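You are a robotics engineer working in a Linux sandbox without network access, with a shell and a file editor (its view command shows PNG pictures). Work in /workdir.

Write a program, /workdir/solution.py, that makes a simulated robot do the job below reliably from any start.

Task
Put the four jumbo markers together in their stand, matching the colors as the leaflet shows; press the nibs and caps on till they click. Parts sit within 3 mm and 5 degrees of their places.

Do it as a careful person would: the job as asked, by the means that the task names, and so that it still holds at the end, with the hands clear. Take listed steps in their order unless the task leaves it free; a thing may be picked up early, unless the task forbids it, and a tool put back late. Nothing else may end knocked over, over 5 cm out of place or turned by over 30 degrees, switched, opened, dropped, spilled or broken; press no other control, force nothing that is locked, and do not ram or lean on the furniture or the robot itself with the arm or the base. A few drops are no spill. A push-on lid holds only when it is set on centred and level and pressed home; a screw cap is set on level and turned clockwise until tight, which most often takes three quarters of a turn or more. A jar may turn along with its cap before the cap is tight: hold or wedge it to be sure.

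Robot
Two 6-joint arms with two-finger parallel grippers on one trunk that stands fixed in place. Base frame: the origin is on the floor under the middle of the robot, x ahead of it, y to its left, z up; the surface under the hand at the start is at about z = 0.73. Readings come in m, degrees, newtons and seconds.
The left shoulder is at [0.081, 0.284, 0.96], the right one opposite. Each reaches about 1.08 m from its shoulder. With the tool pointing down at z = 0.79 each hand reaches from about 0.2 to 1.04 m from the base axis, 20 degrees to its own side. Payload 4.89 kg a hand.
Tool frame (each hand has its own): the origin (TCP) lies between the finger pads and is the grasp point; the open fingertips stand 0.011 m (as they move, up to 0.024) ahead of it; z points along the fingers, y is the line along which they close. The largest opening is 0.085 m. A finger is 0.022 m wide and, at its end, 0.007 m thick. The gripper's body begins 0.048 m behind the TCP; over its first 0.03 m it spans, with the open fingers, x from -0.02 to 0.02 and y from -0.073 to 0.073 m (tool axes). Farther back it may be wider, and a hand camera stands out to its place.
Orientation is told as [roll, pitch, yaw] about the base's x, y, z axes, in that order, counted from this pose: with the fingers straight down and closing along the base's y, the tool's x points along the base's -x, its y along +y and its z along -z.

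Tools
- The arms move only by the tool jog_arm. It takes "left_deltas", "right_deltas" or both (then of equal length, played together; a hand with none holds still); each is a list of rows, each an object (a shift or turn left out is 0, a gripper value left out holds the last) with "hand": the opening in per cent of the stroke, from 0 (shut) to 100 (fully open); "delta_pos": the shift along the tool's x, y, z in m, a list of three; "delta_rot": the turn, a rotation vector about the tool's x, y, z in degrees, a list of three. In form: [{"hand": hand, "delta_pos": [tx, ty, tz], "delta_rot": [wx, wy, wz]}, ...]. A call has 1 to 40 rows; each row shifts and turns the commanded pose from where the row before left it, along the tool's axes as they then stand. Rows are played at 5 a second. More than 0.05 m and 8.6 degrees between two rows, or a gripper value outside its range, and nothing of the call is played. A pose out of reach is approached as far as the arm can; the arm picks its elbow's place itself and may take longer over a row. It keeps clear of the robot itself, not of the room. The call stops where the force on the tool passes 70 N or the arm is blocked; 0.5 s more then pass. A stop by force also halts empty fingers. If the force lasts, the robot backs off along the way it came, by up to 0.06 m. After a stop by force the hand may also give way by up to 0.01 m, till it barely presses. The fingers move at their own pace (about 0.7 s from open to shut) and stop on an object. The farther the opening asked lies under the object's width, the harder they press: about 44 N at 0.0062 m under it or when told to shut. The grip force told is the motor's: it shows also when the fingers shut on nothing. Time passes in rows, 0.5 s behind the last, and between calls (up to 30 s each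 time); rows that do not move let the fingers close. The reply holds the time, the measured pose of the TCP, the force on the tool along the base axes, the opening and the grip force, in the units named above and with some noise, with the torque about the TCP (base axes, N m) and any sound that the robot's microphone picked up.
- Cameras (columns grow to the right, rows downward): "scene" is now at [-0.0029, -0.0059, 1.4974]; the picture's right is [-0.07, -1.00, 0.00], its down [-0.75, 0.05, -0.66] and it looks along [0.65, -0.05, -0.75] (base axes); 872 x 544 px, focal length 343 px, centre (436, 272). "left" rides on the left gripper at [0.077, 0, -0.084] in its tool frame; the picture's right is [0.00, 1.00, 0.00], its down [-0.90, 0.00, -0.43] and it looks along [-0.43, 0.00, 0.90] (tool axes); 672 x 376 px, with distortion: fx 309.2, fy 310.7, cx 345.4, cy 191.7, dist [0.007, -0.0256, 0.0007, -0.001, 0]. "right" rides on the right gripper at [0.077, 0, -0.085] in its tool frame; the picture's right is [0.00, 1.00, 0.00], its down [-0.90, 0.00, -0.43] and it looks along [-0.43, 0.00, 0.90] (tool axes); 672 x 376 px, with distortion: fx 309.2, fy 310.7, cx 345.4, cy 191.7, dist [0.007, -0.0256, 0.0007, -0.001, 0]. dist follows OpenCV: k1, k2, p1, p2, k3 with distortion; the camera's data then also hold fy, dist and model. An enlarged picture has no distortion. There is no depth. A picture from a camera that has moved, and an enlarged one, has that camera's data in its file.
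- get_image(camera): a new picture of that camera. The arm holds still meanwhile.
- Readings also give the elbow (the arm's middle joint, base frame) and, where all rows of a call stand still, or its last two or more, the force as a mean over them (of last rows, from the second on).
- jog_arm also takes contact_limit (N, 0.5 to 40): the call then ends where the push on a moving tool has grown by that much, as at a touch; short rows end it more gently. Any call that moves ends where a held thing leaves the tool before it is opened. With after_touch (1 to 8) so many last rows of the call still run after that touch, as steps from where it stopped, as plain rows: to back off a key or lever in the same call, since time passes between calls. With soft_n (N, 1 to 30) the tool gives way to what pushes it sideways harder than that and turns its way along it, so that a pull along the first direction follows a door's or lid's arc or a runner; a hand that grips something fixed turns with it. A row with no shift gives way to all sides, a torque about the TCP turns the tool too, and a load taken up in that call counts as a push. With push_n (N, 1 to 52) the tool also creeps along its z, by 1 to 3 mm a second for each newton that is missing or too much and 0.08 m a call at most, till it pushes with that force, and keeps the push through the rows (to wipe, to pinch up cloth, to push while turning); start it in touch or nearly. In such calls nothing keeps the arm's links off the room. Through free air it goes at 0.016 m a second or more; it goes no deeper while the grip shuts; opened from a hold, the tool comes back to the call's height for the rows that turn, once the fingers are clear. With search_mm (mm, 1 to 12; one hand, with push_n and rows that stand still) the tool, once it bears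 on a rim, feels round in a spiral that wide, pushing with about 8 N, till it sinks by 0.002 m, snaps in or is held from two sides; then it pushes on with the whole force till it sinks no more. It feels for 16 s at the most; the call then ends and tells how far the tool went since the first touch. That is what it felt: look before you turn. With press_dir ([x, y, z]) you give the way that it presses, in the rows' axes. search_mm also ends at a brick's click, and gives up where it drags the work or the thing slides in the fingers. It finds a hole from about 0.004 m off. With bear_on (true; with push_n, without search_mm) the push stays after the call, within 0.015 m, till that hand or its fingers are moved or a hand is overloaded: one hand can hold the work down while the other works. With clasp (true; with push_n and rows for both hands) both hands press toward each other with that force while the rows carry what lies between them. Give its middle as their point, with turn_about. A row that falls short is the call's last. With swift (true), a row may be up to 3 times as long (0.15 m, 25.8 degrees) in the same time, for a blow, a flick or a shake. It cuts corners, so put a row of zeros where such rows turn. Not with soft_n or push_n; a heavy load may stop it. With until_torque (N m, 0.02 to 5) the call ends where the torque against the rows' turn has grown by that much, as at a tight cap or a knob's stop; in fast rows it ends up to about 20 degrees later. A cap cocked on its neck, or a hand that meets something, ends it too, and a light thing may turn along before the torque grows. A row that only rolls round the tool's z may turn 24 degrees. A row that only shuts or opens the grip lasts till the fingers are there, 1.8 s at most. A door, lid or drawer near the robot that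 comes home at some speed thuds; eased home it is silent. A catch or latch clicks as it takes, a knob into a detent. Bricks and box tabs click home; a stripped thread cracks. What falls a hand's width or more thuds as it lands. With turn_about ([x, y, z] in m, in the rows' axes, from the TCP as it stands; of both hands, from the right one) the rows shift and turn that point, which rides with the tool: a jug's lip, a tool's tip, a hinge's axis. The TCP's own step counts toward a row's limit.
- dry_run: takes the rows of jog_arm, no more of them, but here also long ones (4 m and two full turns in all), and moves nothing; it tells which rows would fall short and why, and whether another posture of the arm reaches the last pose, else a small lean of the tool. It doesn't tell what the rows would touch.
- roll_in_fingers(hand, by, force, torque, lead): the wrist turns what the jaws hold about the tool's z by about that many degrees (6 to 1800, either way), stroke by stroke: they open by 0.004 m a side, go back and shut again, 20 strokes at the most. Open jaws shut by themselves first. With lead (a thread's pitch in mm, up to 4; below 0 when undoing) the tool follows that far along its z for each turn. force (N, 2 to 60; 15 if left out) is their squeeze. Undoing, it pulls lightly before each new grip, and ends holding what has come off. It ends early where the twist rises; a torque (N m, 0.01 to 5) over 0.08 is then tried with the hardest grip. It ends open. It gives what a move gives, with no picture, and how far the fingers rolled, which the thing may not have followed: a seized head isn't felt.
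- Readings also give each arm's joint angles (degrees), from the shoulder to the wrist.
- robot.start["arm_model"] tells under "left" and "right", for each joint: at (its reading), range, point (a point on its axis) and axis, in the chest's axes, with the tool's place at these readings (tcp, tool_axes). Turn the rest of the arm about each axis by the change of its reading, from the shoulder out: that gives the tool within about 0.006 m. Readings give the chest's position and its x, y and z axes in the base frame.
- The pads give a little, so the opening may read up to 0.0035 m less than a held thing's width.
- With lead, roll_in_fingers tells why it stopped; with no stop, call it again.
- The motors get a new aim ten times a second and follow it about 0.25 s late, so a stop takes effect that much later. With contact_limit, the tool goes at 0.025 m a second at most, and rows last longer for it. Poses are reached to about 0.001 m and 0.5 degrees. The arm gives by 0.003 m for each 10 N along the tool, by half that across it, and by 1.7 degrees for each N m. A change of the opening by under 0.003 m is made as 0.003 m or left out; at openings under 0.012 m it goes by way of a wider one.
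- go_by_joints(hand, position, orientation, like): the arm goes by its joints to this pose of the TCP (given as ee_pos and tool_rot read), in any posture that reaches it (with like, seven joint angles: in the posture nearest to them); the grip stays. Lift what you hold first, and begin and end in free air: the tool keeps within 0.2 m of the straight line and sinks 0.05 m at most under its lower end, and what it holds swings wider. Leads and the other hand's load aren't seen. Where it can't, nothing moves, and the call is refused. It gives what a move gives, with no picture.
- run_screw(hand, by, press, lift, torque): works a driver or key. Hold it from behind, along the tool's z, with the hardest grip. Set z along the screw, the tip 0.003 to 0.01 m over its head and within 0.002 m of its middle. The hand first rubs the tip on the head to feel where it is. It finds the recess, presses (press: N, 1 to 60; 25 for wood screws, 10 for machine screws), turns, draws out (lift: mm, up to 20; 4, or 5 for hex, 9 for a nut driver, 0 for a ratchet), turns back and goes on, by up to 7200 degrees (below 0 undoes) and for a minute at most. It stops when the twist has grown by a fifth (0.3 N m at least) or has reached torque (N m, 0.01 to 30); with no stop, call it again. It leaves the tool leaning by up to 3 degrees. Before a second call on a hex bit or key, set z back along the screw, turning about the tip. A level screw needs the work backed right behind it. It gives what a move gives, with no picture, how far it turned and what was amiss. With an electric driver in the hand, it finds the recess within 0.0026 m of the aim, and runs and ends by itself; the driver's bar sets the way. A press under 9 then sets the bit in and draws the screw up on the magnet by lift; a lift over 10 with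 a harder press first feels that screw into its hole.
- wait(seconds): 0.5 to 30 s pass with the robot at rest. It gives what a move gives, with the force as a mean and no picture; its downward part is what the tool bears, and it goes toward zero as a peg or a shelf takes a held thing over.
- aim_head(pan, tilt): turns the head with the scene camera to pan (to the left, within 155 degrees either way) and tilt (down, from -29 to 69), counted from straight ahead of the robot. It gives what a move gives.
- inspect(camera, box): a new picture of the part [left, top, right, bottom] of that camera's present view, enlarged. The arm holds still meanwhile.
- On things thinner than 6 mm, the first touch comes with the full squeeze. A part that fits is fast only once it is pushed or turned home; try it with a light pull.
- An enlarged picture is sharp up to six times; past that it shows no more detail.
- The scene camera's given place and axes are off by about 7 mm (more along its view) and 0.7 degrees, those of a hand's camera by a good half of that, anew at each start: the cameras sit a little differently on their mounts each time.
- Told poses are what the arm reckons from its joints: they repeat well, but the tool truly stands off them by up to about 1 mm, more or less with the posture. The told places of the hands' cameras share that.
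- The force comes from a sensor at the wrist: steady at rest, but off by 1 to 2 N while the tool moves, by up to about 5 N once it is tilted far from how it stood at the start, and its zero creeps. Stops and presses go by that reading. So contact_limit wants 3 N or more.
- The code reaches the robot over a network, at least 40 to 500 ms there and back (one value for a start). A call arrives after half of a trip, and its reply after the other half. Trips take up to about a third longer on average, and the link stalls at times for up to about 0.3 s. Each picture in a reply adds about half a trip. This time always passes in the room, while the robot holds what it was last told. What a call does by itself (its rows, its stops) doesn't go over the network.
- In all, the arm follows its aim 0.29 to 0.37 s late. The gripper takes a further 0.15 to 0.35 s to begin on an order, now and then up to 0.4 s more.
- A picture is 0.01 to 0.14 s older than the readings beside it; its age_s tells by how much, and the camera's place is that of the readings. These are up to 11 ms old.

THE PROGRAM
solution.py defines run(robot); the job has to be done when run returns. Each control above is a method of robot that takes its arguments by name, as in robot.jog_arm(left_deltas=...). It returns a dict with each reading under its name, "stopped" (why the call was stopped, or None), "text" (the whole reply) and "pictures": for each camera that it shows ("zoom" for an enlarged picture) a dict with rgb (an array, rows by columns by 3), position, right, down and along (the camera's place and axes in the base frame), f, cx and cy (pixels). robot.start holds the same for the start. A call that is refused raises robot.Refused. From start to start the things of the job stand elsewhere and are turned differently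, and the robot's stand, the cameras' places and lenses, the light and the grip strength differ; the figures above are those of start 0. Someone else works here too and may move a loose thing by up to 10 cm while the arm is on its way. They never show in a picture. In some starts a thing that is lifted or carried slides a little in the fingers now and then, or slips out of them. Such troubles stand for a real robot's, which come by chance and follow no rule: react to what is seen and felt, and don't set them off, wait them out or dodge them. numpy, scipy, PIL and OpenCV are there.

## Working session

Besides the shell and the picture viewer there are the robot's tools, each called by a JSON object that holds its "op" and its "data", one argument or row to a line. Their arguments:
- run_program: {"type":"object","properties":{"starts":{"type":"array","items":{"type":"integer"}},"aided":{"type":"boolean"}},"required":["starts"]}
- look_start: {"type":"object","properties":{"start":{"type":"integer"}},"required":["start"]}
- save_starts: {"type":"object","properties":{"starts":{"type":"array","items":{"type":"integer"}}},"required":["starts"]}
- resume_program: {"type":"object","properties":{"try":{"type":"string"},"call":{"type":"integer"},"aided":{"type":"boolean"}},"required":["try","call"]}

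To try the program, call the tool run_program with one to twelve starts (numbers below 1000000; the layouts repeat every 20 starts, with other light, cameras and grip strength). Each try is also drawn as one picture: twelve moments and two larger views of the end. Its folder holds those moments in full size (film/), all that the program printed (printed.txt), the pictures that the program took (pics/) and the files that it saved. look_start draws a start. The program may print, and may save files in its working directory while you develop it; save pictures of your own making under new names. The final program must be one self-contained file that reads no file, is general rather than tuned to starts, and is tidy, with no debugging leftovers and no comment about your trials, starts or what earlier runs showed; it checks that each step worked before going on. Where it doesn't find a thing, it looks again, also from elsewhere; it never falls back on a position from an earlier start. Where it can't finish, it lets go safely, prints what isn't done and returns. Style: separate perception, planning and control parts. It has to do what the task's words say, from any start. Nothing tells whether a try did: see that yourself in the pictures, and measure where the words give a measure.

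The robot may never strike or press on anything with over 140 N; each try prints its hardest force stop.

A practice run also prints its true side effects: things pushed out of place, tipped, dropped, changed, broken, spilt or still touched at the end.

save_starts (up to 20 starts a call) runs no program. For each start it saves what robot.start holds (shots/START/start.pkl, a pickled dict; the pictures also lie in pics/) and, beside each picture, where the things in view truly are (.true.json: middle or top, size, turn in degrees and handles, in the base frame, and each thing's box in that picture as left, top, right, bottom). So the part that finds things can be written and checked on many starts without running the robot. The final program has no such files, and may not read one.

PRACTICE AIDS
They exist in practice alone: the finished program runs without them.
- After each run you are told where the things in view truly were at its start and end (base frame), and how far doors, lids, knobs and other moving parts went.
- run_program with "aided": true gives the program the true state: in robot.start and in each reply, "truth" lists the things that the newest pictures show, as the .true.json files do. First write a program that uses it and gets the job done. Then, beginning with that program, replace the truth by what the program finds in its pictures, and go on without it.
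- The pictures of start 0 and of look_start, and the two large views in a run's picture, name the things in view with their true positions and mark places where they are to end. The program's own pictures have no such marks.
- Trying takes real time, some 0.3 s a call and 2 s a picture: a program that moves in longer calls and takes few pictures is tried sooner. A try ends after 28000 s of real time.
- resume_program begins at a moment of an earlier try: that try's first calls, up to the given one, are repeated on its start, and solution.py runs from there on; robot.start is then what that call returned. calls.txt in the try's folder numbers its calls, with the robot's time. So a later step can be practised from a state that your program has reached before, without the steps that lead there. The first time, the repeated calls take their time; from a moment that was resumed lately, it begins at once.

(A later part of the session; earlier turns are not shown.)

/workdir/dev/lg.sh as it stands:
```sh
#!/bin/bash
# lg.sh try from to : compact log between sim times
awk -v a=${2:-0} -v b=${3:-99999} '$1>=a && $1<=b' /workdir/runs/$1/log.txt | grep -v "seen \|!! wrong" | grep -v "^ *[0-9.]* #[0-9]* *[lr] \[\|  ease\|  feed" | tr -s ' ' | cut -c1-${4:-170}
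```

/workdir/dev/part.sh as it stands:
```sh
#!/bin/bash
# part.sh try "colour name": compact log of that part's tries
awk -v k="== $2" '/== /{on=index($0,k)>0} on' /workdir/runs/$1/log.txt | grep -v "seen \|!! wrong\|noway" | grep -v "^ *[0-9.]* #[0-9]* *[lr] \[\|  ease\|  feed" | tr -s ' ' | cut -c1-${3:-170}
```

View /tmp/m.png

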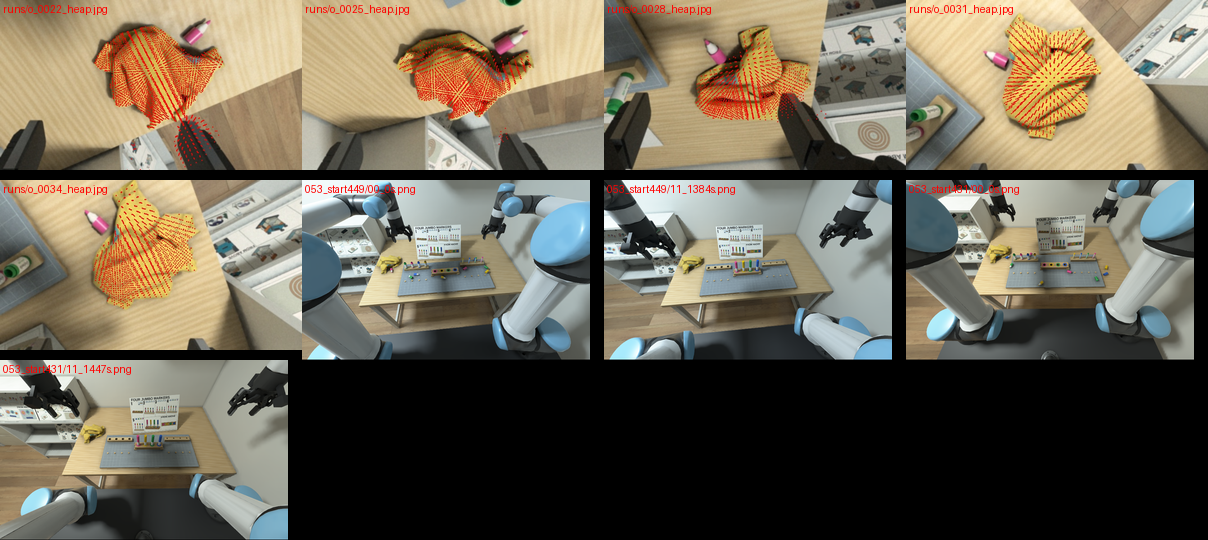

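```bash
cd /workdir; cp -r src src_053; dev/part.sh 049_start443 "blue cap" 150; awk '/== blue cap 0/{on=1} /SETBACK/{if(on)exit} on' runs/049_start443/log.txt | grep " [lr] \[" | head -12 | cut -c1-140
```

```text
1087.1 #733 == blue cap 0
1096.6 #739 orient blue cap [ 32.1 -415.8 -36.7] az 121 lean 90.2 0.83 [(736, 'foot', 1.0), (739, 'head', 0.26)]
1104.1 #742 pick right w 20 play 14 h 18 yaw 0 tilt -28 roll 0.0
1104.1 #743 refine 743 [ 32.4 -415.9 -36.9] az 122 lean 90.4 moved [ 0. -0.3 -0.2] 0.99 
1114.9 #749 picked w 20.0 g 42
1120.4 #752 held 752 foot change [6.2 0.1 2.4] axis [-2.1 -0.1 -0. ] 0.82 
1122.5 #754 target 754 [ 0.2 -83.6 83.1] change [ 1.1 0.2 -0.5] lean [-0.3 -0.1] 0.88
1141.2 #767 rim [4. 2.7 0. ] foot [ 0.5 -83.9 81. ]
1156.9 #779 rim [12.1 -0.4 0. ] foot [ 1.8 -83.8 80.8]
1173.9 #792 rim [6.3 4.3 0. ] foot [ 2.3 -83.6 80.7]
1189.7 #804 rim [4.9 2.3 0. ] foot [ 2.4 -82.8 80.7]
1206.7 #817 rim [ 9.2 -2.4 0. ] foot [ 3.3 -82.5 80.8]
1215.0 #824 held 824 foot change [ 0.1 -0. 0. ] axis [-0.5 -0.4 -0. ] 0.91 
1217.0 #826 target 826 [ -1.1 -82.8 83.1] change [-1.2 0.8 -0. ] lean [-0.8 0.6] 0.87
1234.5 #838 rim [-13.3 4.9 0. ] foot [ 0.3 -83.1 81.2]
1247.5 #848 rim [ 1.3 -1. 0. ] foot [ -0.2 -82.4 80.9]
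1263.1 #860 rim [-9.6 -3. 0.1] foot [ -0.4 -82.7 80.8]
1280.4 #873 rim [-13. 0.2 0. ] foot [ -1.9 -83.5 81. ]
1296.0 #885 rim [-10.7 5.3 0.1] foot [ -2.1 -82.3 81.1]
1308.4 #895 held 895 foot change [-0.2 0.1 -0.1] axis [ 0.3 -0.3 -0. ] 0.84 
1310.3 #897 target 897 [ 1.2 -83.8 83.1] change [ 2.3 -0.9 -0. ] lean [-0.4 -0. ] 0.87
1329.2 #910 rim [2.5 5.7 0. ] foot [ 1.9 -83.5 80.6]
1344.9 #922 rim [10.1 0.8 0. ] foot [ 1.9 -83.1 80.7]
1359.3 #933 rim [-3. 0.1 0. ] foot [ 2.2 -83. 80.6]
1373.7 #944 rim [4.6 3.9 0. ] foot [ 1.3 -83. 80.8]
1388.1 #955 rim [8. 1.8 0. ] foot [ 2.5 -82.9 80.6]
1399.0 #962 SETBACK it catches on its marker
1417.3 #971 laid down
1417.3 #971 == blue cap 1
1425.5 #978 seating 975 [ -0.8 -83.9 0.2] lean [-0.1 0.2] proud None true None
1435.5 #987 orient blue cap [-145. -222.1 -19.6] az -0 lean 90.0 0.92 [(984, 'foot', 1.0), (987, 'head', 0.04)]
1442.9 #990 pick right w 20 play 14 h 18 yaw 0 tilt -45 roll 0.0
1442.9 #991 refine 991 [-145.2 -222.5 -19.6] az 1 lean 90.1 moved [-0.2 -0.2 0. ] 1.00 
1453.8 #997 picked w 19.6 g 42
1457.8 #1000 held 1000 foot change [0.8 0. 0.1] axis [-0.6 -0.2 -0. ] 1.00 
1459.8 #1002 target 1002 [ 0.2 -83.5 83.3] change [1.1 0.1 0.1] lean [-0.1 -0.1] 0.96
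1489.7 #1024 seating 1021 [ -0.7 -84. 0.1] lean [-0.4 0.3] proud 0.6 true None
1493.4 #1026 end cpu 33
1133.7 #761      r [-24.4 -84.   99.6] [ 0.9 60.2 -0.8] F [ 1.9 -0.8  2.7] w 20.0 ['contac'] stopped in row 14 (right hand): touch by as mu 
1135.0 #762      r [-24.5 -84.3  98.6] [ 0.7 60.5 -0.7] F [ 2.  -0.5  6.8] w 20.0 []  []
1136.4 #763      r [-24.5 -84.2  98.4] [ 0.5 60.6 -0.5] F [ 1.7 -0.5  8.9] w 20.0 []  []
1137.7 #764      r [-24.5 -84.   98.3] [ 0.5 60.7 -0.5] F [ 1.9 -0.6  9.6] w 20.0 []  []
1142.5 #768      r [-24.4 -83.9  98.9] [ 0.8 60.4 -0.8] F [ 1.8 -1.3  5.2] w 20.0 []  []
1143.9 #769      r [-24.2 -83.7  99.4] [ 0.9 60.2 -0.9] F [ 1.6 -0.8  2.7] w 20.0 []  []
1150.8 #774      r [-23.1 -83.8  99.4] [-0.8 60.1  0.4] F [ 0.5 -0.8  2.2] w 20.0 ['contac'] stopped in row 4 (right hand): touch by as muc 
1152.2 #775      r [-23.1 -83.8  98.3] [-0.9 60.4  0.5] F [ 1.  -0.9  8.5] w 20.0 []  []
1153.5 #776      r [-23.1 -83.8  98.2] [-1.  60.5  0.6] F [ 1.5 -1.  10.2] w 20.0 []  []
1158.3 #780      r [-23.3 -83.9  99. ] [-0.8 60.2  0.4] F [ 1.  -1.1  4. ] w 20.0 []  []
1159.6 #781      r [-23.3 -84.   99.2] [-0.8 60.   0.4] F [ 0.8 -1.1  2.3] w 20.0 []  []
1166.5 #786      r [-22.8 -84.   99. ] [-0.4 60.3  0.5] F [ 1.2 -1.   3.4] w 20.0 ['contac'] stopped in row 4 (right hand): touch by as muc 
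```

{"op": "run_program", "data": {
  "starts": [718,702,715,706,707,719,714,705,710,713,717,704],
  "aided": true
}}

```text
start 718: the program ran to its end; ended at 1127 s after 778 calls; force stops 0; side effects: none; picture: runs/054_start718/film.png
truly, at the start (base frame, m): pink jumbo barrel middle [0.635, 0.228, 0.789], turned -90.0 degrees; pink ink core middle [0.635, -0.374, 0.791], turned -90.0 degrees; yellow jumbo barrel middle [0.635, 0.116, 0.789], turned -90.0 degrees; yellow ink core middle [0.635, -0.206, 0.791], turned -90.0 degrees; green jumbo barrel middle [0.635, 0.284, 0.789], turned -90.0 degrees; green ink core middle [0.635, -0.318, 0.791], turned -90.0 degrees; blue jumbo barrel middle [0.635, 0.172, 0.789], turned -90.0 degrees; blue ink core middle [0.635, -0.262, 0.791], turned -90.0 degrees; pink jumbo nib middle [0.671, 0.166, 0.757], turned 30.0 degrees; pink jumbo cap middle [0.422, 0.018, 0.757], turned -20.0 degrees; yellow jumbo nib middle [0.576, 0.113, 0.757], turned 6.0 degrees; yellow jumbo cap middle [0.562, -0.394, 0.757], turned 47.0 degrees; green jumbo nib middle [0.563, 0.351, 0.74], turned 169.0 degrees; green jumbo cap middle [0.66, -0.463, 0.74], turned 148.0 degrees; blue jumbo nib middle [0.552, 0.246, 0.757], turned -8.0 degrees; blue jumbo cap middle [0.577, -0.464, 0.74], turned 73.0 degrees
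truly, at the end (base frame, m): pink jumbo barrel middle [0.565, 0.04, 0.794], turned -91.0 degrees; yellow jumbo barrel middle [0.564, -0.017, 0.794], turned -91.0 degrees; yellow ink core middle [0.564, -0.017, 0.804], turned -90.0 degrees; green jumbo barrel middle [0.564, -0.072, 0.794], turned -91.0 degrees; green ink core middle [0.565, -0.073, 0.804], turned -90.0 degrees; blue jumbo barrel middle [0.564, -0.128, 0.794], turned -91.0 degrees; blue ink core middle [0.564, -0.127, 0.804], turned -90.0 degrees; pink jumbo nib middle [0.565, 0.04, 0.854], turned 140.0 degrees; pink jumbo cap middle [0.565, 0.04, 0.871], turned 166.0 degrees; yellow jumbo nib middle [0.564, -0.017, 0.854], turned 172.0 degrees; yellow jumbo cap middle [0.564, -0.017, 0.871], turned -167.0 degrees; green jumbo nib middle [0.564, -0.072, 0.854], turned 146.0 degrees; green jumbo cap middle [0.564, -0.072, 0.871], turned -180.0 degrees; blue jumbo nib middle [0.564, -0.128, 0.854], turned 173.0 degrees; blue jumbo cap middle [0.564, -0.128, 0.871], turned 177.0 degrees
All four markers are put together.

start 702: the program ran to its end; ended at 1082 s after 749 calls; force stops 0; side effects: none; picture: runs/054_start702/film.png
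truly, at the start (base frame, m): pink jumbo barrel middle [0.585, 0.278, 0.789], turned -90.0 degrees; pink ink core middle [0.585, -0.324, 0.791], turned -90.0 degrees; yellow jumbo barrel middle [0.585, 0.166, 0.789], turned -90.0 degrees; yellow ink core middle [0.585, -0.156, 0.791], turned -90.0 degrees; green jumbo barrel middle [0.585, 0.334, 0.789], turned -90.0 degrees; green ink core middle [0.585, -0.268, 0.791], turned -90.0 degrees; blue jumbo barrel middle [0.585, 0.222, 0.789], turned -90.0 degrees; blue ink core middle [0.585, -0.212, 0.791], turned -90.0 degrees; pink jumbo nib middle [0.529, 0.423, 0.74], turned -109.0 degrees; pink jumbo cap middle [0.524, -0.146, 0.757], turned 76.0 degrees; yellow jumbo nib middle [0.355, 0.088, 0.757], turned -119.0 degrees; yellow jumbo cap middle [0.405, -0.386, 0.74], turned 34.0 degrees; green jumbo nib middle [0.414, 0.316, 0.757], turned 77.0 degrees; green jumbo cap middle [0.374, -0.25, 0.757], turned 95.0 degrees; blue jumbo nib middle [0.629, 0.226, 0.757], turned 115.0 degrees; blue jumbo cap middle [0.633, -0.248, 0.757], turned -31.0 degrees
truly, at the end (base frame, m): pink jumbo barrel middle [0.515, 0.089, 0.794], turned -90.0 degrees; yellow jumbo barrel middle [0.514, 0.033, 0.794], turned -88.0 degrees; yellow ink core middle [0.514, 0.033, 0.804], turned -92.0 degrees; green jumbo barrel middle [0.514, -0.023, 0.794], turned -90.0 degrees; blue jumbo barrel middle [0.514, -0.079, 0.794], turned -88.0 degrees; pink jumbo nib middle [0.515, 0.089, 0.854], turned -179.0 degrees; pink jumbo cap middle [0.515, 0.089, 0.871], turned -170.0 degrees; yellow jumbo nib middle [0.514, 0.033, 0.854], turned 170.0 degrees; yellow jumbo cap middle [0.514, 0.033, 0.871], turned 168.0 degrees; green jumbo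 nib middle [0.514, -0.023, 0.854], turned -172.0 degrees; green jumbo cap middle [0.514, -0.023, 0.871], turned -170.0 degrees; blue jumbo nib middle [0.514, -0.079, 0.854], turned -172.0 degrees; blue jumbo cap middle [0.514, -0.079, 0.871], turned 165.0 degrees
All four markers are put together.

start 715: the program ran to its end; ended at 1412 s after 774 calls; force stops 0; side effects: none; picture: runs/054_start715/film.png
truly, at the start (base frame, m): pink jumbo barrel middle [0.635, 0.178, 0.789], turned -90.0 degrees; pink ink core middle [0.635, -0.424, 0.791], turned -90.0 degrees; yellow jumbo barrel middle [0.635, 0.066, 0.789], turned -90.0 degrees; yellow ink core middle [0.635, -0.256, 0.791], turned -90.0 degrees; green jumbo barrel middle [0.635, 0.234, 0.789], turned -90.0 degrees; green ink core middle [0.635, -0.368, 0.791], turned -90.0 degrees; blue jumbo barrel middle [0.635, 0.122, 0.789], turned -90.0 degrees; blue ink core middle [0.635, -0.312, 0.791], turned -90.0 degrees; pink jumbo nib middle [0.54, 0.301, 0.74], turned -45.0 degrees; pink jumbo cap middle [0.503, -0.208, 0.757], turned 100.0 degrees; yellow jumbo nib middle [0.454, -0.098, 0.757], turned -42.0 degrees; yellow jumbo cap middle [0.582, -0.314, 0.757], turned 25.0 degrees; green jumbo nib middle [0.486, 0.321, 0.74], turned -19.0 degrees; green jumbo cap middle [0.596, -0.417, 0.757], turned -141.0 degrees; blue jumbo nib middle [0.466, 0.127, 0.757], turned -134.0 degrees; blue jumbo cap middle [0.537, -0.415, 0.757], turned -88.0 degrees
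truly, at the end (base frame, m): pink jumbo barrel middle [0.564, -0.011, 0.794], turned -90.0 degrees; yellow jumbo barrel middle [0.564, -0.067, 0.794], turned -91.0 degrees; yellow ink core middle [0.564, -0.067, 0.804], turned -96.0 degrees; green jumbo barrel middle [0.564, -0.123, 0.794], turned -90.0 degrees; blue jumbo barrel middle [0.564, -0.178, 0.794], turned -90.0 degrees; blue ink core middle [0.564, -0.179, 0.804], turned -91.0 degrees; pink jumbo nib middle [0.564, -0.011, 0.854], turned 178.0 degrees; pink jumbo cap middle [0.564, -0.011, 0.871], turned -169.0 degrees; yellow jumbo nib middle [0.564, -0.067, 0.854], turned 175.0 degrees; yellow jumbo cap middle [0.564, -0.067, 0.871], turned -165.0 degrees; green jumbo nib middle [0.564, -0.123, 0.854], turned 152.0 degrees; green jumbo cap middle [0.564, -0.123, 0.871], turned 180.0 degrees; blue jumbo nib middle [0.564, -0.178, 0.854], turned 170.0 degrees; blue jumbo cap middle [0.564, -0.178, 0.871], turned 168.0 degrees
green nib: it isn't where it was seen before
All four markers are put together.

start 706: the program ran to its end; ended at 1154 s after 760 calls; force stops 0; side effects: none; picture: runs/054_start706/film.png
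truly, at the start (base frame, m): pink jumbo barrel middle [0.635, 0.178, 0.789], turned -90.0 degrees; pink ink core middle [0.635, -0.424, 0.791], turned -90.0 degrees; yellow jumbo barrel middle [0.635, 0.066, 0.789], turned -90.0 degrees; yellow ink core middle [0.635, -0.256, 0.791], turned -90.0 degrees; green jumbo barrel middle [0.635, 0.234, 0.789], turned -90.0 degrees; green ink core middle [0.635, -0.368, 0.791], turned -90.0 degrees; blue jumbo barrel middle [0.635, 0.122, 0.789], turned -90.0 degrees; blue ink core middle [0.635, -0.312, 0.791], turned -90.0 degrees; pink jumbo nib middle [0.585, 0.24, 0.757], turned -158.0 degrees; pink jumbo cap middle [0.481, -0.222, 0.757], turned -31.0 degrees; yellow jumbo nib middle [0.427, -0.199, 0.757], turned -78.0 degrees; yellow jumbo cap middle [0.674, -0.49, 0.74], turned -92.0 degrees; green jumbo nib middle [0.575, 0.093, 0.757], turned -121.0 degrees; green jumbo cap middle [0.528, -0.37, 0.757], turned -46.0 degrees; blue jumbo nib middle [0.553, 0.258, 0.757], turned -42.0 degrees; blue jumbo cap middle [0.559, -0.511, 0.74], turned 95.0 degrees
truly, at the end (base frame, m): pink jumbo barrel middle [0.565, -0.011, 0.794], turned -90.0 degrees; yellow jumbo barrel middle [0.564, -0.067, 0.794], turned -85.0 degrees; yellow ink core middle [0.563, -0.067, 0.804], turned -88.0 degrees; green jumbo barrel middle [0.564, -0.123, 0.794], turned -79.0 degrees; blue jumbo barrel middle [0.564, -0.18, 0.794], turned -90.0 degrees; blue ink core middle [0.564, -0.18, 0.804], turned -90.0 degrees; pink jumbo nib middle [0.565, -0.011, 0.854], turned 117.0 degrees; pink jumbo cap middle [0.565, -0.011, 0.871], turned 165.0 degrees; yellow jumbo nib middle [0.564, -0.067, 0.854], turned 172.0 degrees; yellow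 jumbo cap middle [0.564, -0.067, 0.871], turned 16.0 degrees; green jumbo nib middle [0.564, -0.123, 0.854], turned 170.0 degrees; green jumbo cap middle [0.564, -0.123, 0.871], turned 167.0 degrees; blue jumbo nib middle [0.564, -0.18, 0.854], turned 169.0 degrees; blue jumbo cap middle [0.564, -0.18, 0.871], turned 180.0 degrees
All four markers are put together.

start 707: the program ran to its end; ended at 1164 s after 736 calls; force stops 0; side effects: none; picture: runs/054_start707/film.png
truly, at the start (base frame, m): pink jumbo barrel middle [0.685, 0.328, 0.789], turned -90.0 degrees; pink ink core middle [0.685, -0.274, 0.791], turned -90.0 degrees; yellow jumbo barrel middle [0.685, 0.216, 0.789], turned -90.0 degrees; yellow ink core middle [0.685, -0.106, 0.791], turned -90.0 degrees; green jumbo barrel middle [0.685, 0.384, 0.789], turned -90.0 degrees; green ink core middle [0.685, -0.218, 0.791], turned -90.0 degrees; blue jumbo barrel middle [0.685, 0.272, 0.789], turned -90.0 degrees; blue ink core middle [0.685, -0.162, 0.791], turned -90.0 degrees; pink jumbo nib middle [0.644, 0.377, 0.757], turned 88.0 degrees; pink jumbo cap middle [0.514, 0.179, 0.757], turned 159.0 degrees; yellow jumbo nib middle [0.469, 0.352, 0.757], turned 7.0 degrees; yellow jumbo cap middle [0.494, -0.269, 0.757], turned -56.0 degrees; green jumbo nib middle [0.538, 0.463, 0.74], turned 119.0 degrees; green jumbo cap middle [0.622, -0.235, 0.757], turned 72.0 degrees; blue jumbo nib middle [0.533, 0.286, 0.757], turned 40.0 degrees; blue jumbo cap middle [0.701, -0.371, 0.74], turned 113.0 degrees
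truly, at the end (base frame, m): pink jumbo barrel middle [0.615, 0.14, 0.794], turned -90.0 degrees; yellow jumbo barrel middle [0.614, 0.084, 0.794], turned -90.0 degrees; yellow ink core middle [0.614, 0.084, 0.804], turned -89.0 degrees; green jumbo barrel middle [0.614, 0.028, 0.794], turned -90.0 degrees; blue jumbo barrel middle [0.614, -0.028, 0.794], turned -91.0 degrees; blue ink core middle [0.613, -0.028, 0.804], turned -90.0 degrees; pink jumbo nib middle [0.615, 0.14, 0.854], turned -170.0 degrees; pink jumbo cap middle [0.615, 0.14, 0.871], turned -170.0 degrees; yellow jumbo nib middle [0.614, 0.084, 0.854], turned 170.0 degrees; yellow jumbo cap middle [0.614, 0.084, 0.871], turned 167.0 degrees; green jumbo nib middle [0.614, 0.028, 0.854], turned 180.0 degrees; green jumbo cap middle [0.614, 0.028, 0.871], turned -169.0 degrees; blue jumbo nib middle [0.614, -0.028, 0.854], turned -172.0 degrees; blue jumbo cap middle [0.614, -0.028, 0.871], turned -180.0 degrees
pink core: it slipped out of the fingers
All four markers are put together.

start 719: the program ran to its end; ended at 1160 s after 789 calls; force stops 0; side effects: none; picture: runs/054_start719/film.png
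truly, at the start (base frame, m): pink jumbo barrel middle [0.535, 0.228, 0.789], turned -90.0 degrees; pink ink core middle [0.535, -0.374, 0.791], turned -90.0 degrees; yellow jumbo barrel middle [0.535, 0.116, 0.789], turned -90.0 degrees; yellow ink core middle [0.535, -0.206, 0.791], turned -90.0 degrees; green jumbo barrel middle [0.535, 0.284, 0.789], turned -90.0 degrees; green ink core middle [0.535, -0.318, 0.791], turned -90.0 degrees; blue jumbo barrel middle [0.535, 0.172, 0.789], turned -90.0 degrees; blue ink core middle [0.535, -0.262, 0.791], turned -90.0 degrees; pink jumbo nib middle [0.483, 0.295, 0.757], turned 166.0 degrees; pink jumbo cap middle [0.346, -0.101, 0.757], turned 59.0 degrees; yellow jumbo nib middle [0.352, -0.022, 0.757], turned 65.0 degrees; yellow jumbo cap middle [0.339, -0.262, 0.757], turned -110.0 degrees; green jumbo nib middle [0.377, 0.36, 0.74], turned 87.0 degrees; green jumbo cap middle [0.462, -0.306, 0.757], turned -85.0 degrees; blue jumbo nib middle [0.339, 0.318, 0.757], turned 84.0 degrees; blue jumbo cap middle [0.417, -0.351, 0.757], turned -3.0 degrees
truly, at the end (base frame, m): pink jumbo barrel middle [0.464, 0.04, 0.794], turned -90.0 degrees; yellow jumbo barrel middle [0.465, -0.016, 0.794], turned -89.0 degrees; green jumbo barrel middle [0.464, -0.073, 0.794], turned -90.0 degrees; blue jumbo barrel middle [0.464, -0.129, 0.794], turned -90.0 degrees; pink jumbo nib middle [0.464, 0.04, 0.854], turned -101.0 degrees; pink jumbo cap middle [0.464, 0.04, 0.871], turned -171.0 degrees; yellow jumbo nib middle [0.465, -0.016, 0.854], turned -170.0 degrees; yellow jumbo cap middle [0.465, -0.016, 0.871], turned 178.0 degrees; green jumbo nib middle [0.464, -0.073, 0.854], turned 180.0 degrees; green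 jumbo cap middle [0.464, -0.073, 0.871], turned 169.0 degrees; blue jumbo nib middle [0.464, -0.129, 0.854], turned -173.0 degrees; blue jumbo cap middle [0.464, -0.129, 0.871], turned 167.0 degrees
pink nib: it isn't where it was seen before
All four markers are put together.

start 714: the program ran to its end; ended at 1171 s after 759 calls; force stops 0; side effects: none; picture: runs/054_start714/film.png
truly, at the start (base frame, m): pink jumbo barrel middle [0.735, 0.178, 0.789], turned -90.0 degrees; pink ink core middle [0.735, -0.424, 0.791], turned -90.0 degrees; yellow jumbo barrel middle [0.735, 0.066, 0.789], turned -90.0 degrees; yellow ink core middle [0.735, -0.256, 0.791], turned -90.0 degrees; green jumbo barrel middle [0.735, 0.234, 0.789], turned -90.0 degrees; green ink core middle [0.735, -0.368, 0.791], turned -90.0 degrees; blue jumbo barrel middle [0.735, 0.122, 0.789], turned -90.0 degrees; blue ink core middle [0.735, -0.312, 0.791], turned -90.0 degrees; pink jumbo nib middle [0.554, 0.11, 0.757], turned 19.0 degrees; pink jumbo cap middle [0.579, -0.24, 0.757], turned 9.0 degrees; yellow jumbo nib middle [0.521, 0.247, 0.757], turned 13.0 degrees; yellow jumbo cap middle [0.549, -0.416, 0.757], turned 25.0 degrees; green jumbo nib middle [0.825, 0.182, 0.74], turned -81.0 degrees; green jumbo cap middle [0.682, -0.4, 0.757], turned 90.0 degrees; blue jumbo nib middle [0.657, 0.315, 0.74], turned 93.0 degrees; blue jumbo cap middle [0.519, -0.46, 0.757], turned 32.0 degrees
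truly, at the end (base frame, m): pink jumbo barrel middle [0.664, -0.011, 0.794], turned -90.0 degrees; yellow jumbo barrel middle [0.664, -0.067, 0.794], turned -90.0 degrees; green jumbo barrel middle [0.664, -0.123, 0.794], turned -90.0 degrees; blue jumbo barrel middle [0.664, -0.178, 0.794], turned -90.0 degrees; pink jumbo nib middle [0.664, -0.011, 0.854], turned 171.0 degrees; pink jumbo cap middle [0.664, -0.011, 0.871], turned 164.0 degrees; yellow jumbo nib middle [0.664, -0.067, 0.854], turned 170.0 degrees; yellow jumbo cap middle [0.664, -0.067, 0.871], turned 168.0 degrees; green jumbo nib middle [0.664, -0.123, 0.854], turned 153.0 degrees; green jumbo cap middle [0.664, -0.123, 0.871], turned -179.0 degrees; blue jumbo nib middle [0.664, -0.178, 0.854], turned 179.0 degrees; blue jumbo cap middle [0.664, -0.178, 0.871], turned -165.0 degrees
All four markers are put together.

start 705: the program ran to its end; ended at 1306 s after 765 calls; force stops 0; side effects: none; picture: runs/054_start705/film.png
truly, at the start (base frame, m): pink jumbo barrel middle [0.585, 0.178, 0.789], turned -90.0 degrees; pink ink core middle [0.585, -0.424, 0.791], turned -90.0 degrees; yellow jumbo barrel middle [0.585, 0.066, 0.789], turned -90.0 degrees; yellow ink core middle [0.585, -0.256, 0.791], turned -90.0 degrees; green jumbo barrel middle [0.585, 0.234, 0.789], turned -90.0 degrees; green ink core middle [0.585, -0.368, 0.791], turned -90.0 degrees; blue jumbo barrel middle [0.585, 0.122, 0.789], turned -90.0 degrees; blue ink core middle [0.585, -0.312, 0.791], turned -90.0 degrees; pink jumbo nib middle [0.42, 0.321, 0.74], turned -139.0 degrees; pink jumbo cap middle [0.437, -0.013, 0.757], turned -13.0 degrees; yellow jumbo nib middle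 [0.366, -0.231, 0.757], turned 126.0 degrees; yellow jumbo cap middle [0.583, -0.497, 0.74], turned -115.0 degrees; green jumbo nib middle [0.529, 0.096, 0.757], turned 37.0 degrees; green jumbo cap middle [0.636, -0.548, 0.74], turned 139.0 degrees; blue jumbo nib middle [0.496, 0.304, 0.74], turned 2.0 degrees; blue jumbo cap middle [0.378, -0.421, 0.757], turned -7.0 degrees
truly, at the end (base frame, m): pink jumbo barrel middle [0.514, -0.01, 0.794], turned -90.0 degrees; yellow jumbo barrel middle [0.515, -0.066, 0.794], turned -90.0 degrees; yellow ink core middle [0.514, -0.066, 0.804], turned -89.0 degrees; green jumbo barrel middle [0.515, -0.122, 0.794], turned -90.0 degrees; blue jumbo barrel middle [0.514, -0.178, 0.794], turned -90.0 degrees; blue ink core middle [0.514, -0.178, 0.804], turned -89.0 degrees; pink jumbo nib middle [0.514, -0.01, 0.854], turned 179.0 degrees; pink jumbo cap middle [0.514, -0.01, 0.871], turned 179.0 degrees; yellow jumbo nib middle [0.515, -0.066, 0.854], turned -172.0 degrees; yellow jumbo cap middle [0.515, -0.066, 0.871], turned 102.0 degrees; green jumbo nib middle [0.515, -0.122, 0.854], turned -169.0 degrees; green jumbo cap middle [0.515, -0.122, 0.871], turned 93.0 degrees; blue jumbo nib middle [0.514, -0.178, 0.854], turned 180.0 degrees; blue jumbo cap middle [0.514, -0.178, 0.871], turned 168.0 degrees
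All four markers are put together.

start 710: the program ran to its end; ended at 1302 s after 793 calls; force stops 0; side effects: none; picture: runs/054_start710/film.png
truly, at the start (base frame, m): pink jumbo barrel middle [0.585, 0.228, 0.789], turned -90.0 degrees; pink ink core middle [0.585, -0.374, 0.791], turned -90.0 degrees; yellow jumbo barrel middle [0.585, 0.116, 0.789], turned -90.0 degrees; yellow ink core middle [0.585, -0.206, 0.791], turned -90.0 degrees; green jumbo barrel middle [0.585, 0.284, 0.789], turned -90.0 degrees; green ink core middle [0.585, -0.318, 0.791], turned -90.0 degrees; blue jumbo barrel middle [0.585, 0.172, 0.789], turned -90.0 degrees; blue ink core middle [0.585, -0.262, 0.791], turned -90.0 degrees; pink jumbo nib middle [0.389, 0.215, 0.757], turned -78.0 degrees; pink jumbo cap middle [0.412, -0.002, 0.757], turned -24.0 degrees; yellow jumbo nib middle [0.366, 0.049, 0.757], turned 79.0 degrees; yellow jumbo cap middle [0.411, -0.314, 0.757], turned 112.0 degrees; green jumbo nib middle [0.534, 0.231, 0.757], turned -30.0 degrees; green jumbo cap middle [0.583, -0.453, 0.74], turned 1.0 degrees; blue jumbo nib middle [0.53, 0.373, 0.74], turned 100.0 degrees; blue jumbo cap middle [0.474, -0.463, 0.74], turned 94.0 degrees
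truly, at the end (base frame, m): pink jumbo barrel middle [0.515, 0.04, 0.794], turned -89.0 degrees; yellow jumbo barrel middle [0.514, -0.017, 0.794], turned -88.0 degrees; green jumbo barrel middle [0.514, -0.072, 0.794], turned -90.0 degrees; blue jumbo barrel middle [0.514, -0.128, 0.794], turned -82.0 degrees; pink jumbo nib middle [0.515, 0.04, 0.854], turned 171.0 degrees; pink jumbo cap middle [0.515, 0.04, 0.871], turned 165.0 degrees; yellow jumbo nib middle [0.514, -0.017, 0.854], turned -179.0 degrees; yellow jumbo cap middle [0.514, -0.017, 0.871], turned -168.0 degrees; green jumbo nib middle [0.514, -0.072, 0.854], turned 172.0 degrees; green jumbo cap middle [0.514, -0.072, 0.871], turned -180.0 degrees; blue jumbo nib middle [0.514, -0.128, 0.854], turned -173.0 degrees; blue jumbo cap middle [0.514, -0.128, 0.871], turned 180.0 degrees
yellow nib: it isn't where it was seen before
blue nib: it slipped out of the fingers
All four markers are put together.

start 713: the program ran to its end; ended at 1285 s after 832 calls; force stops 0; side effects: none; picture: runs/054_start713/film.png
truly, at the start (base frame, m): pink jumbo barrel middle [0.685, 0.278, 0.789], turned -90.0 degrees; pink ink core middle [0.685, -0.324, 0.791], turned -90.0 degrees; yellow jumbo barrel middle [0.685, 0.166, 0.789], turned -90.0 degrees; yellow ink core middle [0.685, -0.156, 0.791], turned -90.0 degrees; green jumbo barrel middle [0.685, 0.334, 0.789], turned -90.0 degrees; green ink core middle [0.685, -0.268, 0.791], turned -90.0 degrees; blue jumbo barrel middle [0.685, 0.222, 0.789], turned -90.0 degrees; blue ink core middle [0.685, -0.212, 0.791], turned -90.0 degrees; pink jumbo nib middle [0.514, 0.216, 0.757], turned 162.0 degrees; pink jumbo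 cap middle [0.558, 0.077, 0.757], turned 2.0 degrees; yellow jumbo nib middle [0.592, 0.182, 0.757], turned 101.0 degrees; yellow jumbo cap middle [0.498, -0.292, 0.757], turned -68.0 degrees; green jumbo nib middle [0.575, 0.306, 0.757], turned -100.0 degrees; green jumbo cap middle [0.702, -0.397, 0.74], turned -48.0 degrees; blue jumbo nib middle [0.717, 0.237, 0.757], turned -117.0 degrees; blue jumbo cap middle [0.627, -0.416, 0.74], turned 138.0 degrees
truly, at the end (base frame, m): pink jumbo barrel middle [0.614, 0.088, 0.794], turned -82.0 degrees; pink ink core middle [0.614, 0.088, 0.804], turned -81.0 degrees; yellow jumbo barrel middle [0.614, 0.033, 0.794], turned -90.0 degrees; yellow ink core middle [0.614, 0.032, 0.804], turned -92.0 degrees; green jumbo barrel middle [0.614, -0.023, 0.794], turned -90.0 degrees; green ink core middle [0.614, -0.023, 0.804], turned -86.0 degrees; blue jumbo barrel middle [0.614, -0.08, 0.794], turned -90.0 degrees; blue ink core middle [0.614, -0.08, 0.804], turned -97.0 degrees; pink jumbo nib middle [0.614, 0.088, 0.854], turned -170.0 degrees; pink jumbo cap middle [0.614, 0.088, 0.871], turned 164.0 degrees; yellow jumbo nib middle [0.614, 0.033, 0.854], turned -172.0 degrees; yellow jumbo cap middle [0.614, 0.033, 0.871], turned 171.0 degrees; green jumbo nib middle [0.614, -0.023, 0.854], turned 171.0 degrees; green jumbo cap middle [0.614, -0.023, 0.871], turned -101.0 degrees; blue jumbo nib middle [0.614, -0.08, 0.854], turned 133.0 degrees; blue jumbo cap middle [0.614, -0.08, 0.871], turned 180.0 degrees
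pink barrel: it slipped out of the fingers
All four markers are put together.

start 717: the program ran to its end; ended at 1292 s after 804 calls; force stops 0; side effects: none; picture: runs/054_start717/film.png
truly, at the start (base frame, m): pink jumbo barrel middle [0.635, 0.278, 0.789], turned -90.0 degrees; pink ink core middle [0.635, -0.324, 0.791], turned -90.0 degrees; yellow jumbo barrel middle [0.635, 0.166, 0.789], turned -90.0 degrees; yellow ink core middle [0.635, -0.156, 0.791], turned -90.0 degrees; green jumbo barrel middle [0.635, 0.334, 0.789], turned -90.0 degrees; green ink core middle [0.635, -0.268, 0.791], turned -90.0 degrees; blue jumbo barrel middle [0.635, 0.222, 0.789], turned -90.0 degrees; blue ink core middle [0.635, -0.212, 0.791], turned -90.0 degrees; pink jumbo nib middle [0.511, 0.417, 0.74], turned -92.0 degrees; pink jumbo cap middle [0.456, -0.158, 0.757], turned -164.0 degrees; yellow jumbo nib middle [0.463, 0.056, 0.757], turned 62.0 degrees; yellow jumbo cap middle [0.585, -0.407, 0.74], turned -115.0 degrees; green jumbo nib middle [0.588, 0.241, 0.757], turned 160.0 degrees; green jumbo cap middle [0.572, -0.335, 0.757], turned 65.0 degrees; blue jumbo nib middle [0.429, 0.395, 0.74], turned 93.0 degrees; blue jumbo cap middle [0.477, -0.39, 0.74], turned -100.0 degrees
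truly, at the end (base frame, m): pink jumbo barrel middle [0.564, 0.089, 0.794], turned -90.0 degrees; yellow jumbo barrel middle [0.564, 0.034, 0.794], turned -91.0 degrees; yellow ink core middle [0.564, 0.034, 0.804], turned -90.0 degrees; green jumbo barrel middle [0.564, -0.023, 0.794], turned -91.0 degrees; blue jumbo barrel middle [0.564, -0.079, 0.794], turned -90.0 degrees; pink jumbo nib middle [0.564, 0.089, 0.854], turned 180.0 degrees; pink jumbo cap middle [0.564, 0.089, 0.871], turned 168.0 degrees; yellow jumbo nib middle [0.564, 0.034, 0.854], turned -172.0 degrees; yellow jumbo cap middle [0.564, 0.034, 0.871], turned 168.0 degrees; green jumbo nib middle [0.564, -0.023, 0.854], turned -171.0 degrees; green jumbo cap middle [0.564, -0.023, 0.871], turned -172.0 degrees; blue jumbo nib middle [0.564, -0.079, 0.854], turned -81.0 degrees; blue jumbo cap middle [0.564, -0.079, 0.871], turned 180.0 degrees
All four markers are put together.

start 704: the program ran to its end; ended at 1460 s after 868 calls; force stops 0; side effects: jm cap yellow on the floor; picture: runs/054_start704/film.png
truly, at the start (base frame, m): pink jumbo barrel middle [0.685, 0.228, 0.789], turned -90.0 degrees; pink ink core middle [0.685, -0.374, 0.791], turned -90.0 degrees; yellow jumbo barrel middle [0.685, 0.116, 0.789], turned -90.0 degrees; yellow ink core middle [0.685, -0.206, 0.791], turned -90.0 degrees; green jumbo barrel middle [0.685, 0.284, 0.789], turned -90.0 degrees; green ink core middle [0.685, -0.318, 0.791], turned -90.0 degrees; blue jumbo barrel middle [0.685, 0.172, 0.789], turned -90.0 degrees; blue ink core middle [0.685, -0.262, 0.791], turned -90.0 degrees; pink jumbo nib middle [0.605, 0.227, 0.757], turned -84.0 degrees; pink jumbo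 cap middle [0.502, -0.106, 0.757], turned -3.0 degrees; yellow jumbo nib middle [0.48, -0.013, 0.757], turned 114.0 degrees; yellow jumbo cap middle [0.527, -0.465, 0.74], turned 88.0 degrees; green jumbo nib middle [0.489, 0.146, 0.757], turned -175.0 degrees; green jumbo cap middle [0.555, -0.455, 0.74], turned 5.0 degrees; blue jumbo nib middle [0.56, 0.148, 0.757], turned 154.0 degrees; blue jumbo cap middle [0.625, -0.377, 0.757], turned 108.0 degrees
truly, at the end (base frame, m): pink jumbo barrel middle [0.614, 0.039, 0.794], turned -89.0 degrees; yellow jumbo barrel middle [0.614, -0.017, 0.794], turned -90.0 degrees; green jumbo barrel middle [0.614, -0.073, 0.794], turned -90.0 degrees; blue jumbo barrel middle [0.614, -0.129, 0.794], turned -89.0 degrees; pink jumbo nib middle [0.614, 0.039, 0.854], turned 172.0 degrees; pink jumbo cap middle [0.614, 0.039, 0.871], turned 162.0 degrees; yellow jumbo nib middle [0.614, -0.017, 0.854], turned -171.0 degrees; green jumbo nib middle [0.614, -0.073, 0.854], turned 174.0 degrees; green jumbo cap middle [0.614, -0.073, 0.871], turned -156.0 degrees; blue jumbo nib middle [0.614, -0.129, 0.854], turned -172.0 degrees; blue jumbo cap middle [0.614, -0.129, 0.871], turned -164.0 degrees
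yellow cap: it slipped out of the fingers
yellow cap: it is nowhere to be seen
yellow cap: it is nowhere to be seen
yellow cap: it is nowhere to be seen
yellow cap: the arm has no free way there
yellow cap: the arm has no free way there
yellow cap: the arm has no free way there
yellow cap: the arm has no free way there
Not done: yellow cap.
```

```bash
cd /workdir && wc -l src/*.py && cat dev/mk.sh && ls runs | tail -20
```

```text
  190 src/a_head.py
  267 src/b_see.py
  310 src/c_see.py
  481 src/d_plan.py
  228 src/e_control.py
  474 src/f_job.py
 1950 total
#!/bin/bash
# mk.sh [extra files]: solution.py = src + extras
cd /workdir && cat src/*.py "$@" > solution.py && python -c "import ast;ast.parse(open('solution.py').read())" && wc -l solution.py
049_start449
049_start452
050_start449
052_start431
052_start449
053_start431
053_start448
053_start449
054_start702
054_start704
054_start705
054_start706
054_start707
054_start710
054_start713
054_start714
054_start715
054_start717
054_start718
054_start719
```

```bash
cd /workdir && cat runs/054_start704/printed.txt | cut -c1-220 | tail -40; dev/part.sh 054_start704 "yellow cap" 200 | head -120
```

```text
yellow cap: it slipped out of the fingers
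yellow cap: it is nowhere to be seen
yellow cap: it is nowhere to be seen
yellow cap: it is nowhere to be seen
yellow cap: the arm has no free way there
yellow cap: the arm has no free way there
yellow cap: the arm has no free way there
yellow cap: the arm has no free way there
Not done: yellow cap.
1026.2 #603 == yellow cap 0
1038.1 #609 orient yellow cap [ -71.8 -421.1 -36.2] az 178 lean 90.1 0.86 err [-0.6 -0.5 0.9] tilt 90 [(606, 'head', 0.06), (609, 'foot', nan)]
1055.5 #613 pick right w 20 play 14 h 18 yaw 0 tilt -45 roll 0.0
1055.5 #614 refine 614 [ -71.7 -420.8 -36. ] az 178 lean 89.9 moved [0. 0.2 0.3] 0.96 err [-0.6 -0.3 1.1] tilt 90
1068.6 #620 picked w 19.6 g 50
1072.2 #622 SETBACK it slipped out of the fingers
1231.5 #715 == yellow cap 1
1239.5 #721 seating 718 [-0.2 27.7 0.5] lean [-0.3 -0.3] proud None true (-861.0, 90)
1298.9 #763 SETBACK it is nowhere to be seen
1302.6 #764 == yellow cap 2
1311.4 #770 seating 767 [-0.4 27.8 0.1] lean [-0.2 -0.3] proud None true (-861.0, 90)
1370.7 #812 SETBACK it is nowhere to be seen
1375.2 #813 == yellow cap 3
1384.8 #819 seating 816 [-0.2 27.7 0.2] lean [-0.2 -0.3] proud None true (-861.0, 90)
1444.5 #861 SETBACK it is nowhere to be seen
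1447.6 #862 == yellow cap 4
1449.7 #863 == yellow cap 5
1451.8 #864 == yellow cap 6
1453.8 #865 == yellow cap 7
1460.1 #868 end cpu 45
```

```bash
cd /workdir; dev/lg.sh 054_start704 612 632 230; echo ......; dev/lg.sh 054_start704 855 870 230
```

```text
......
```

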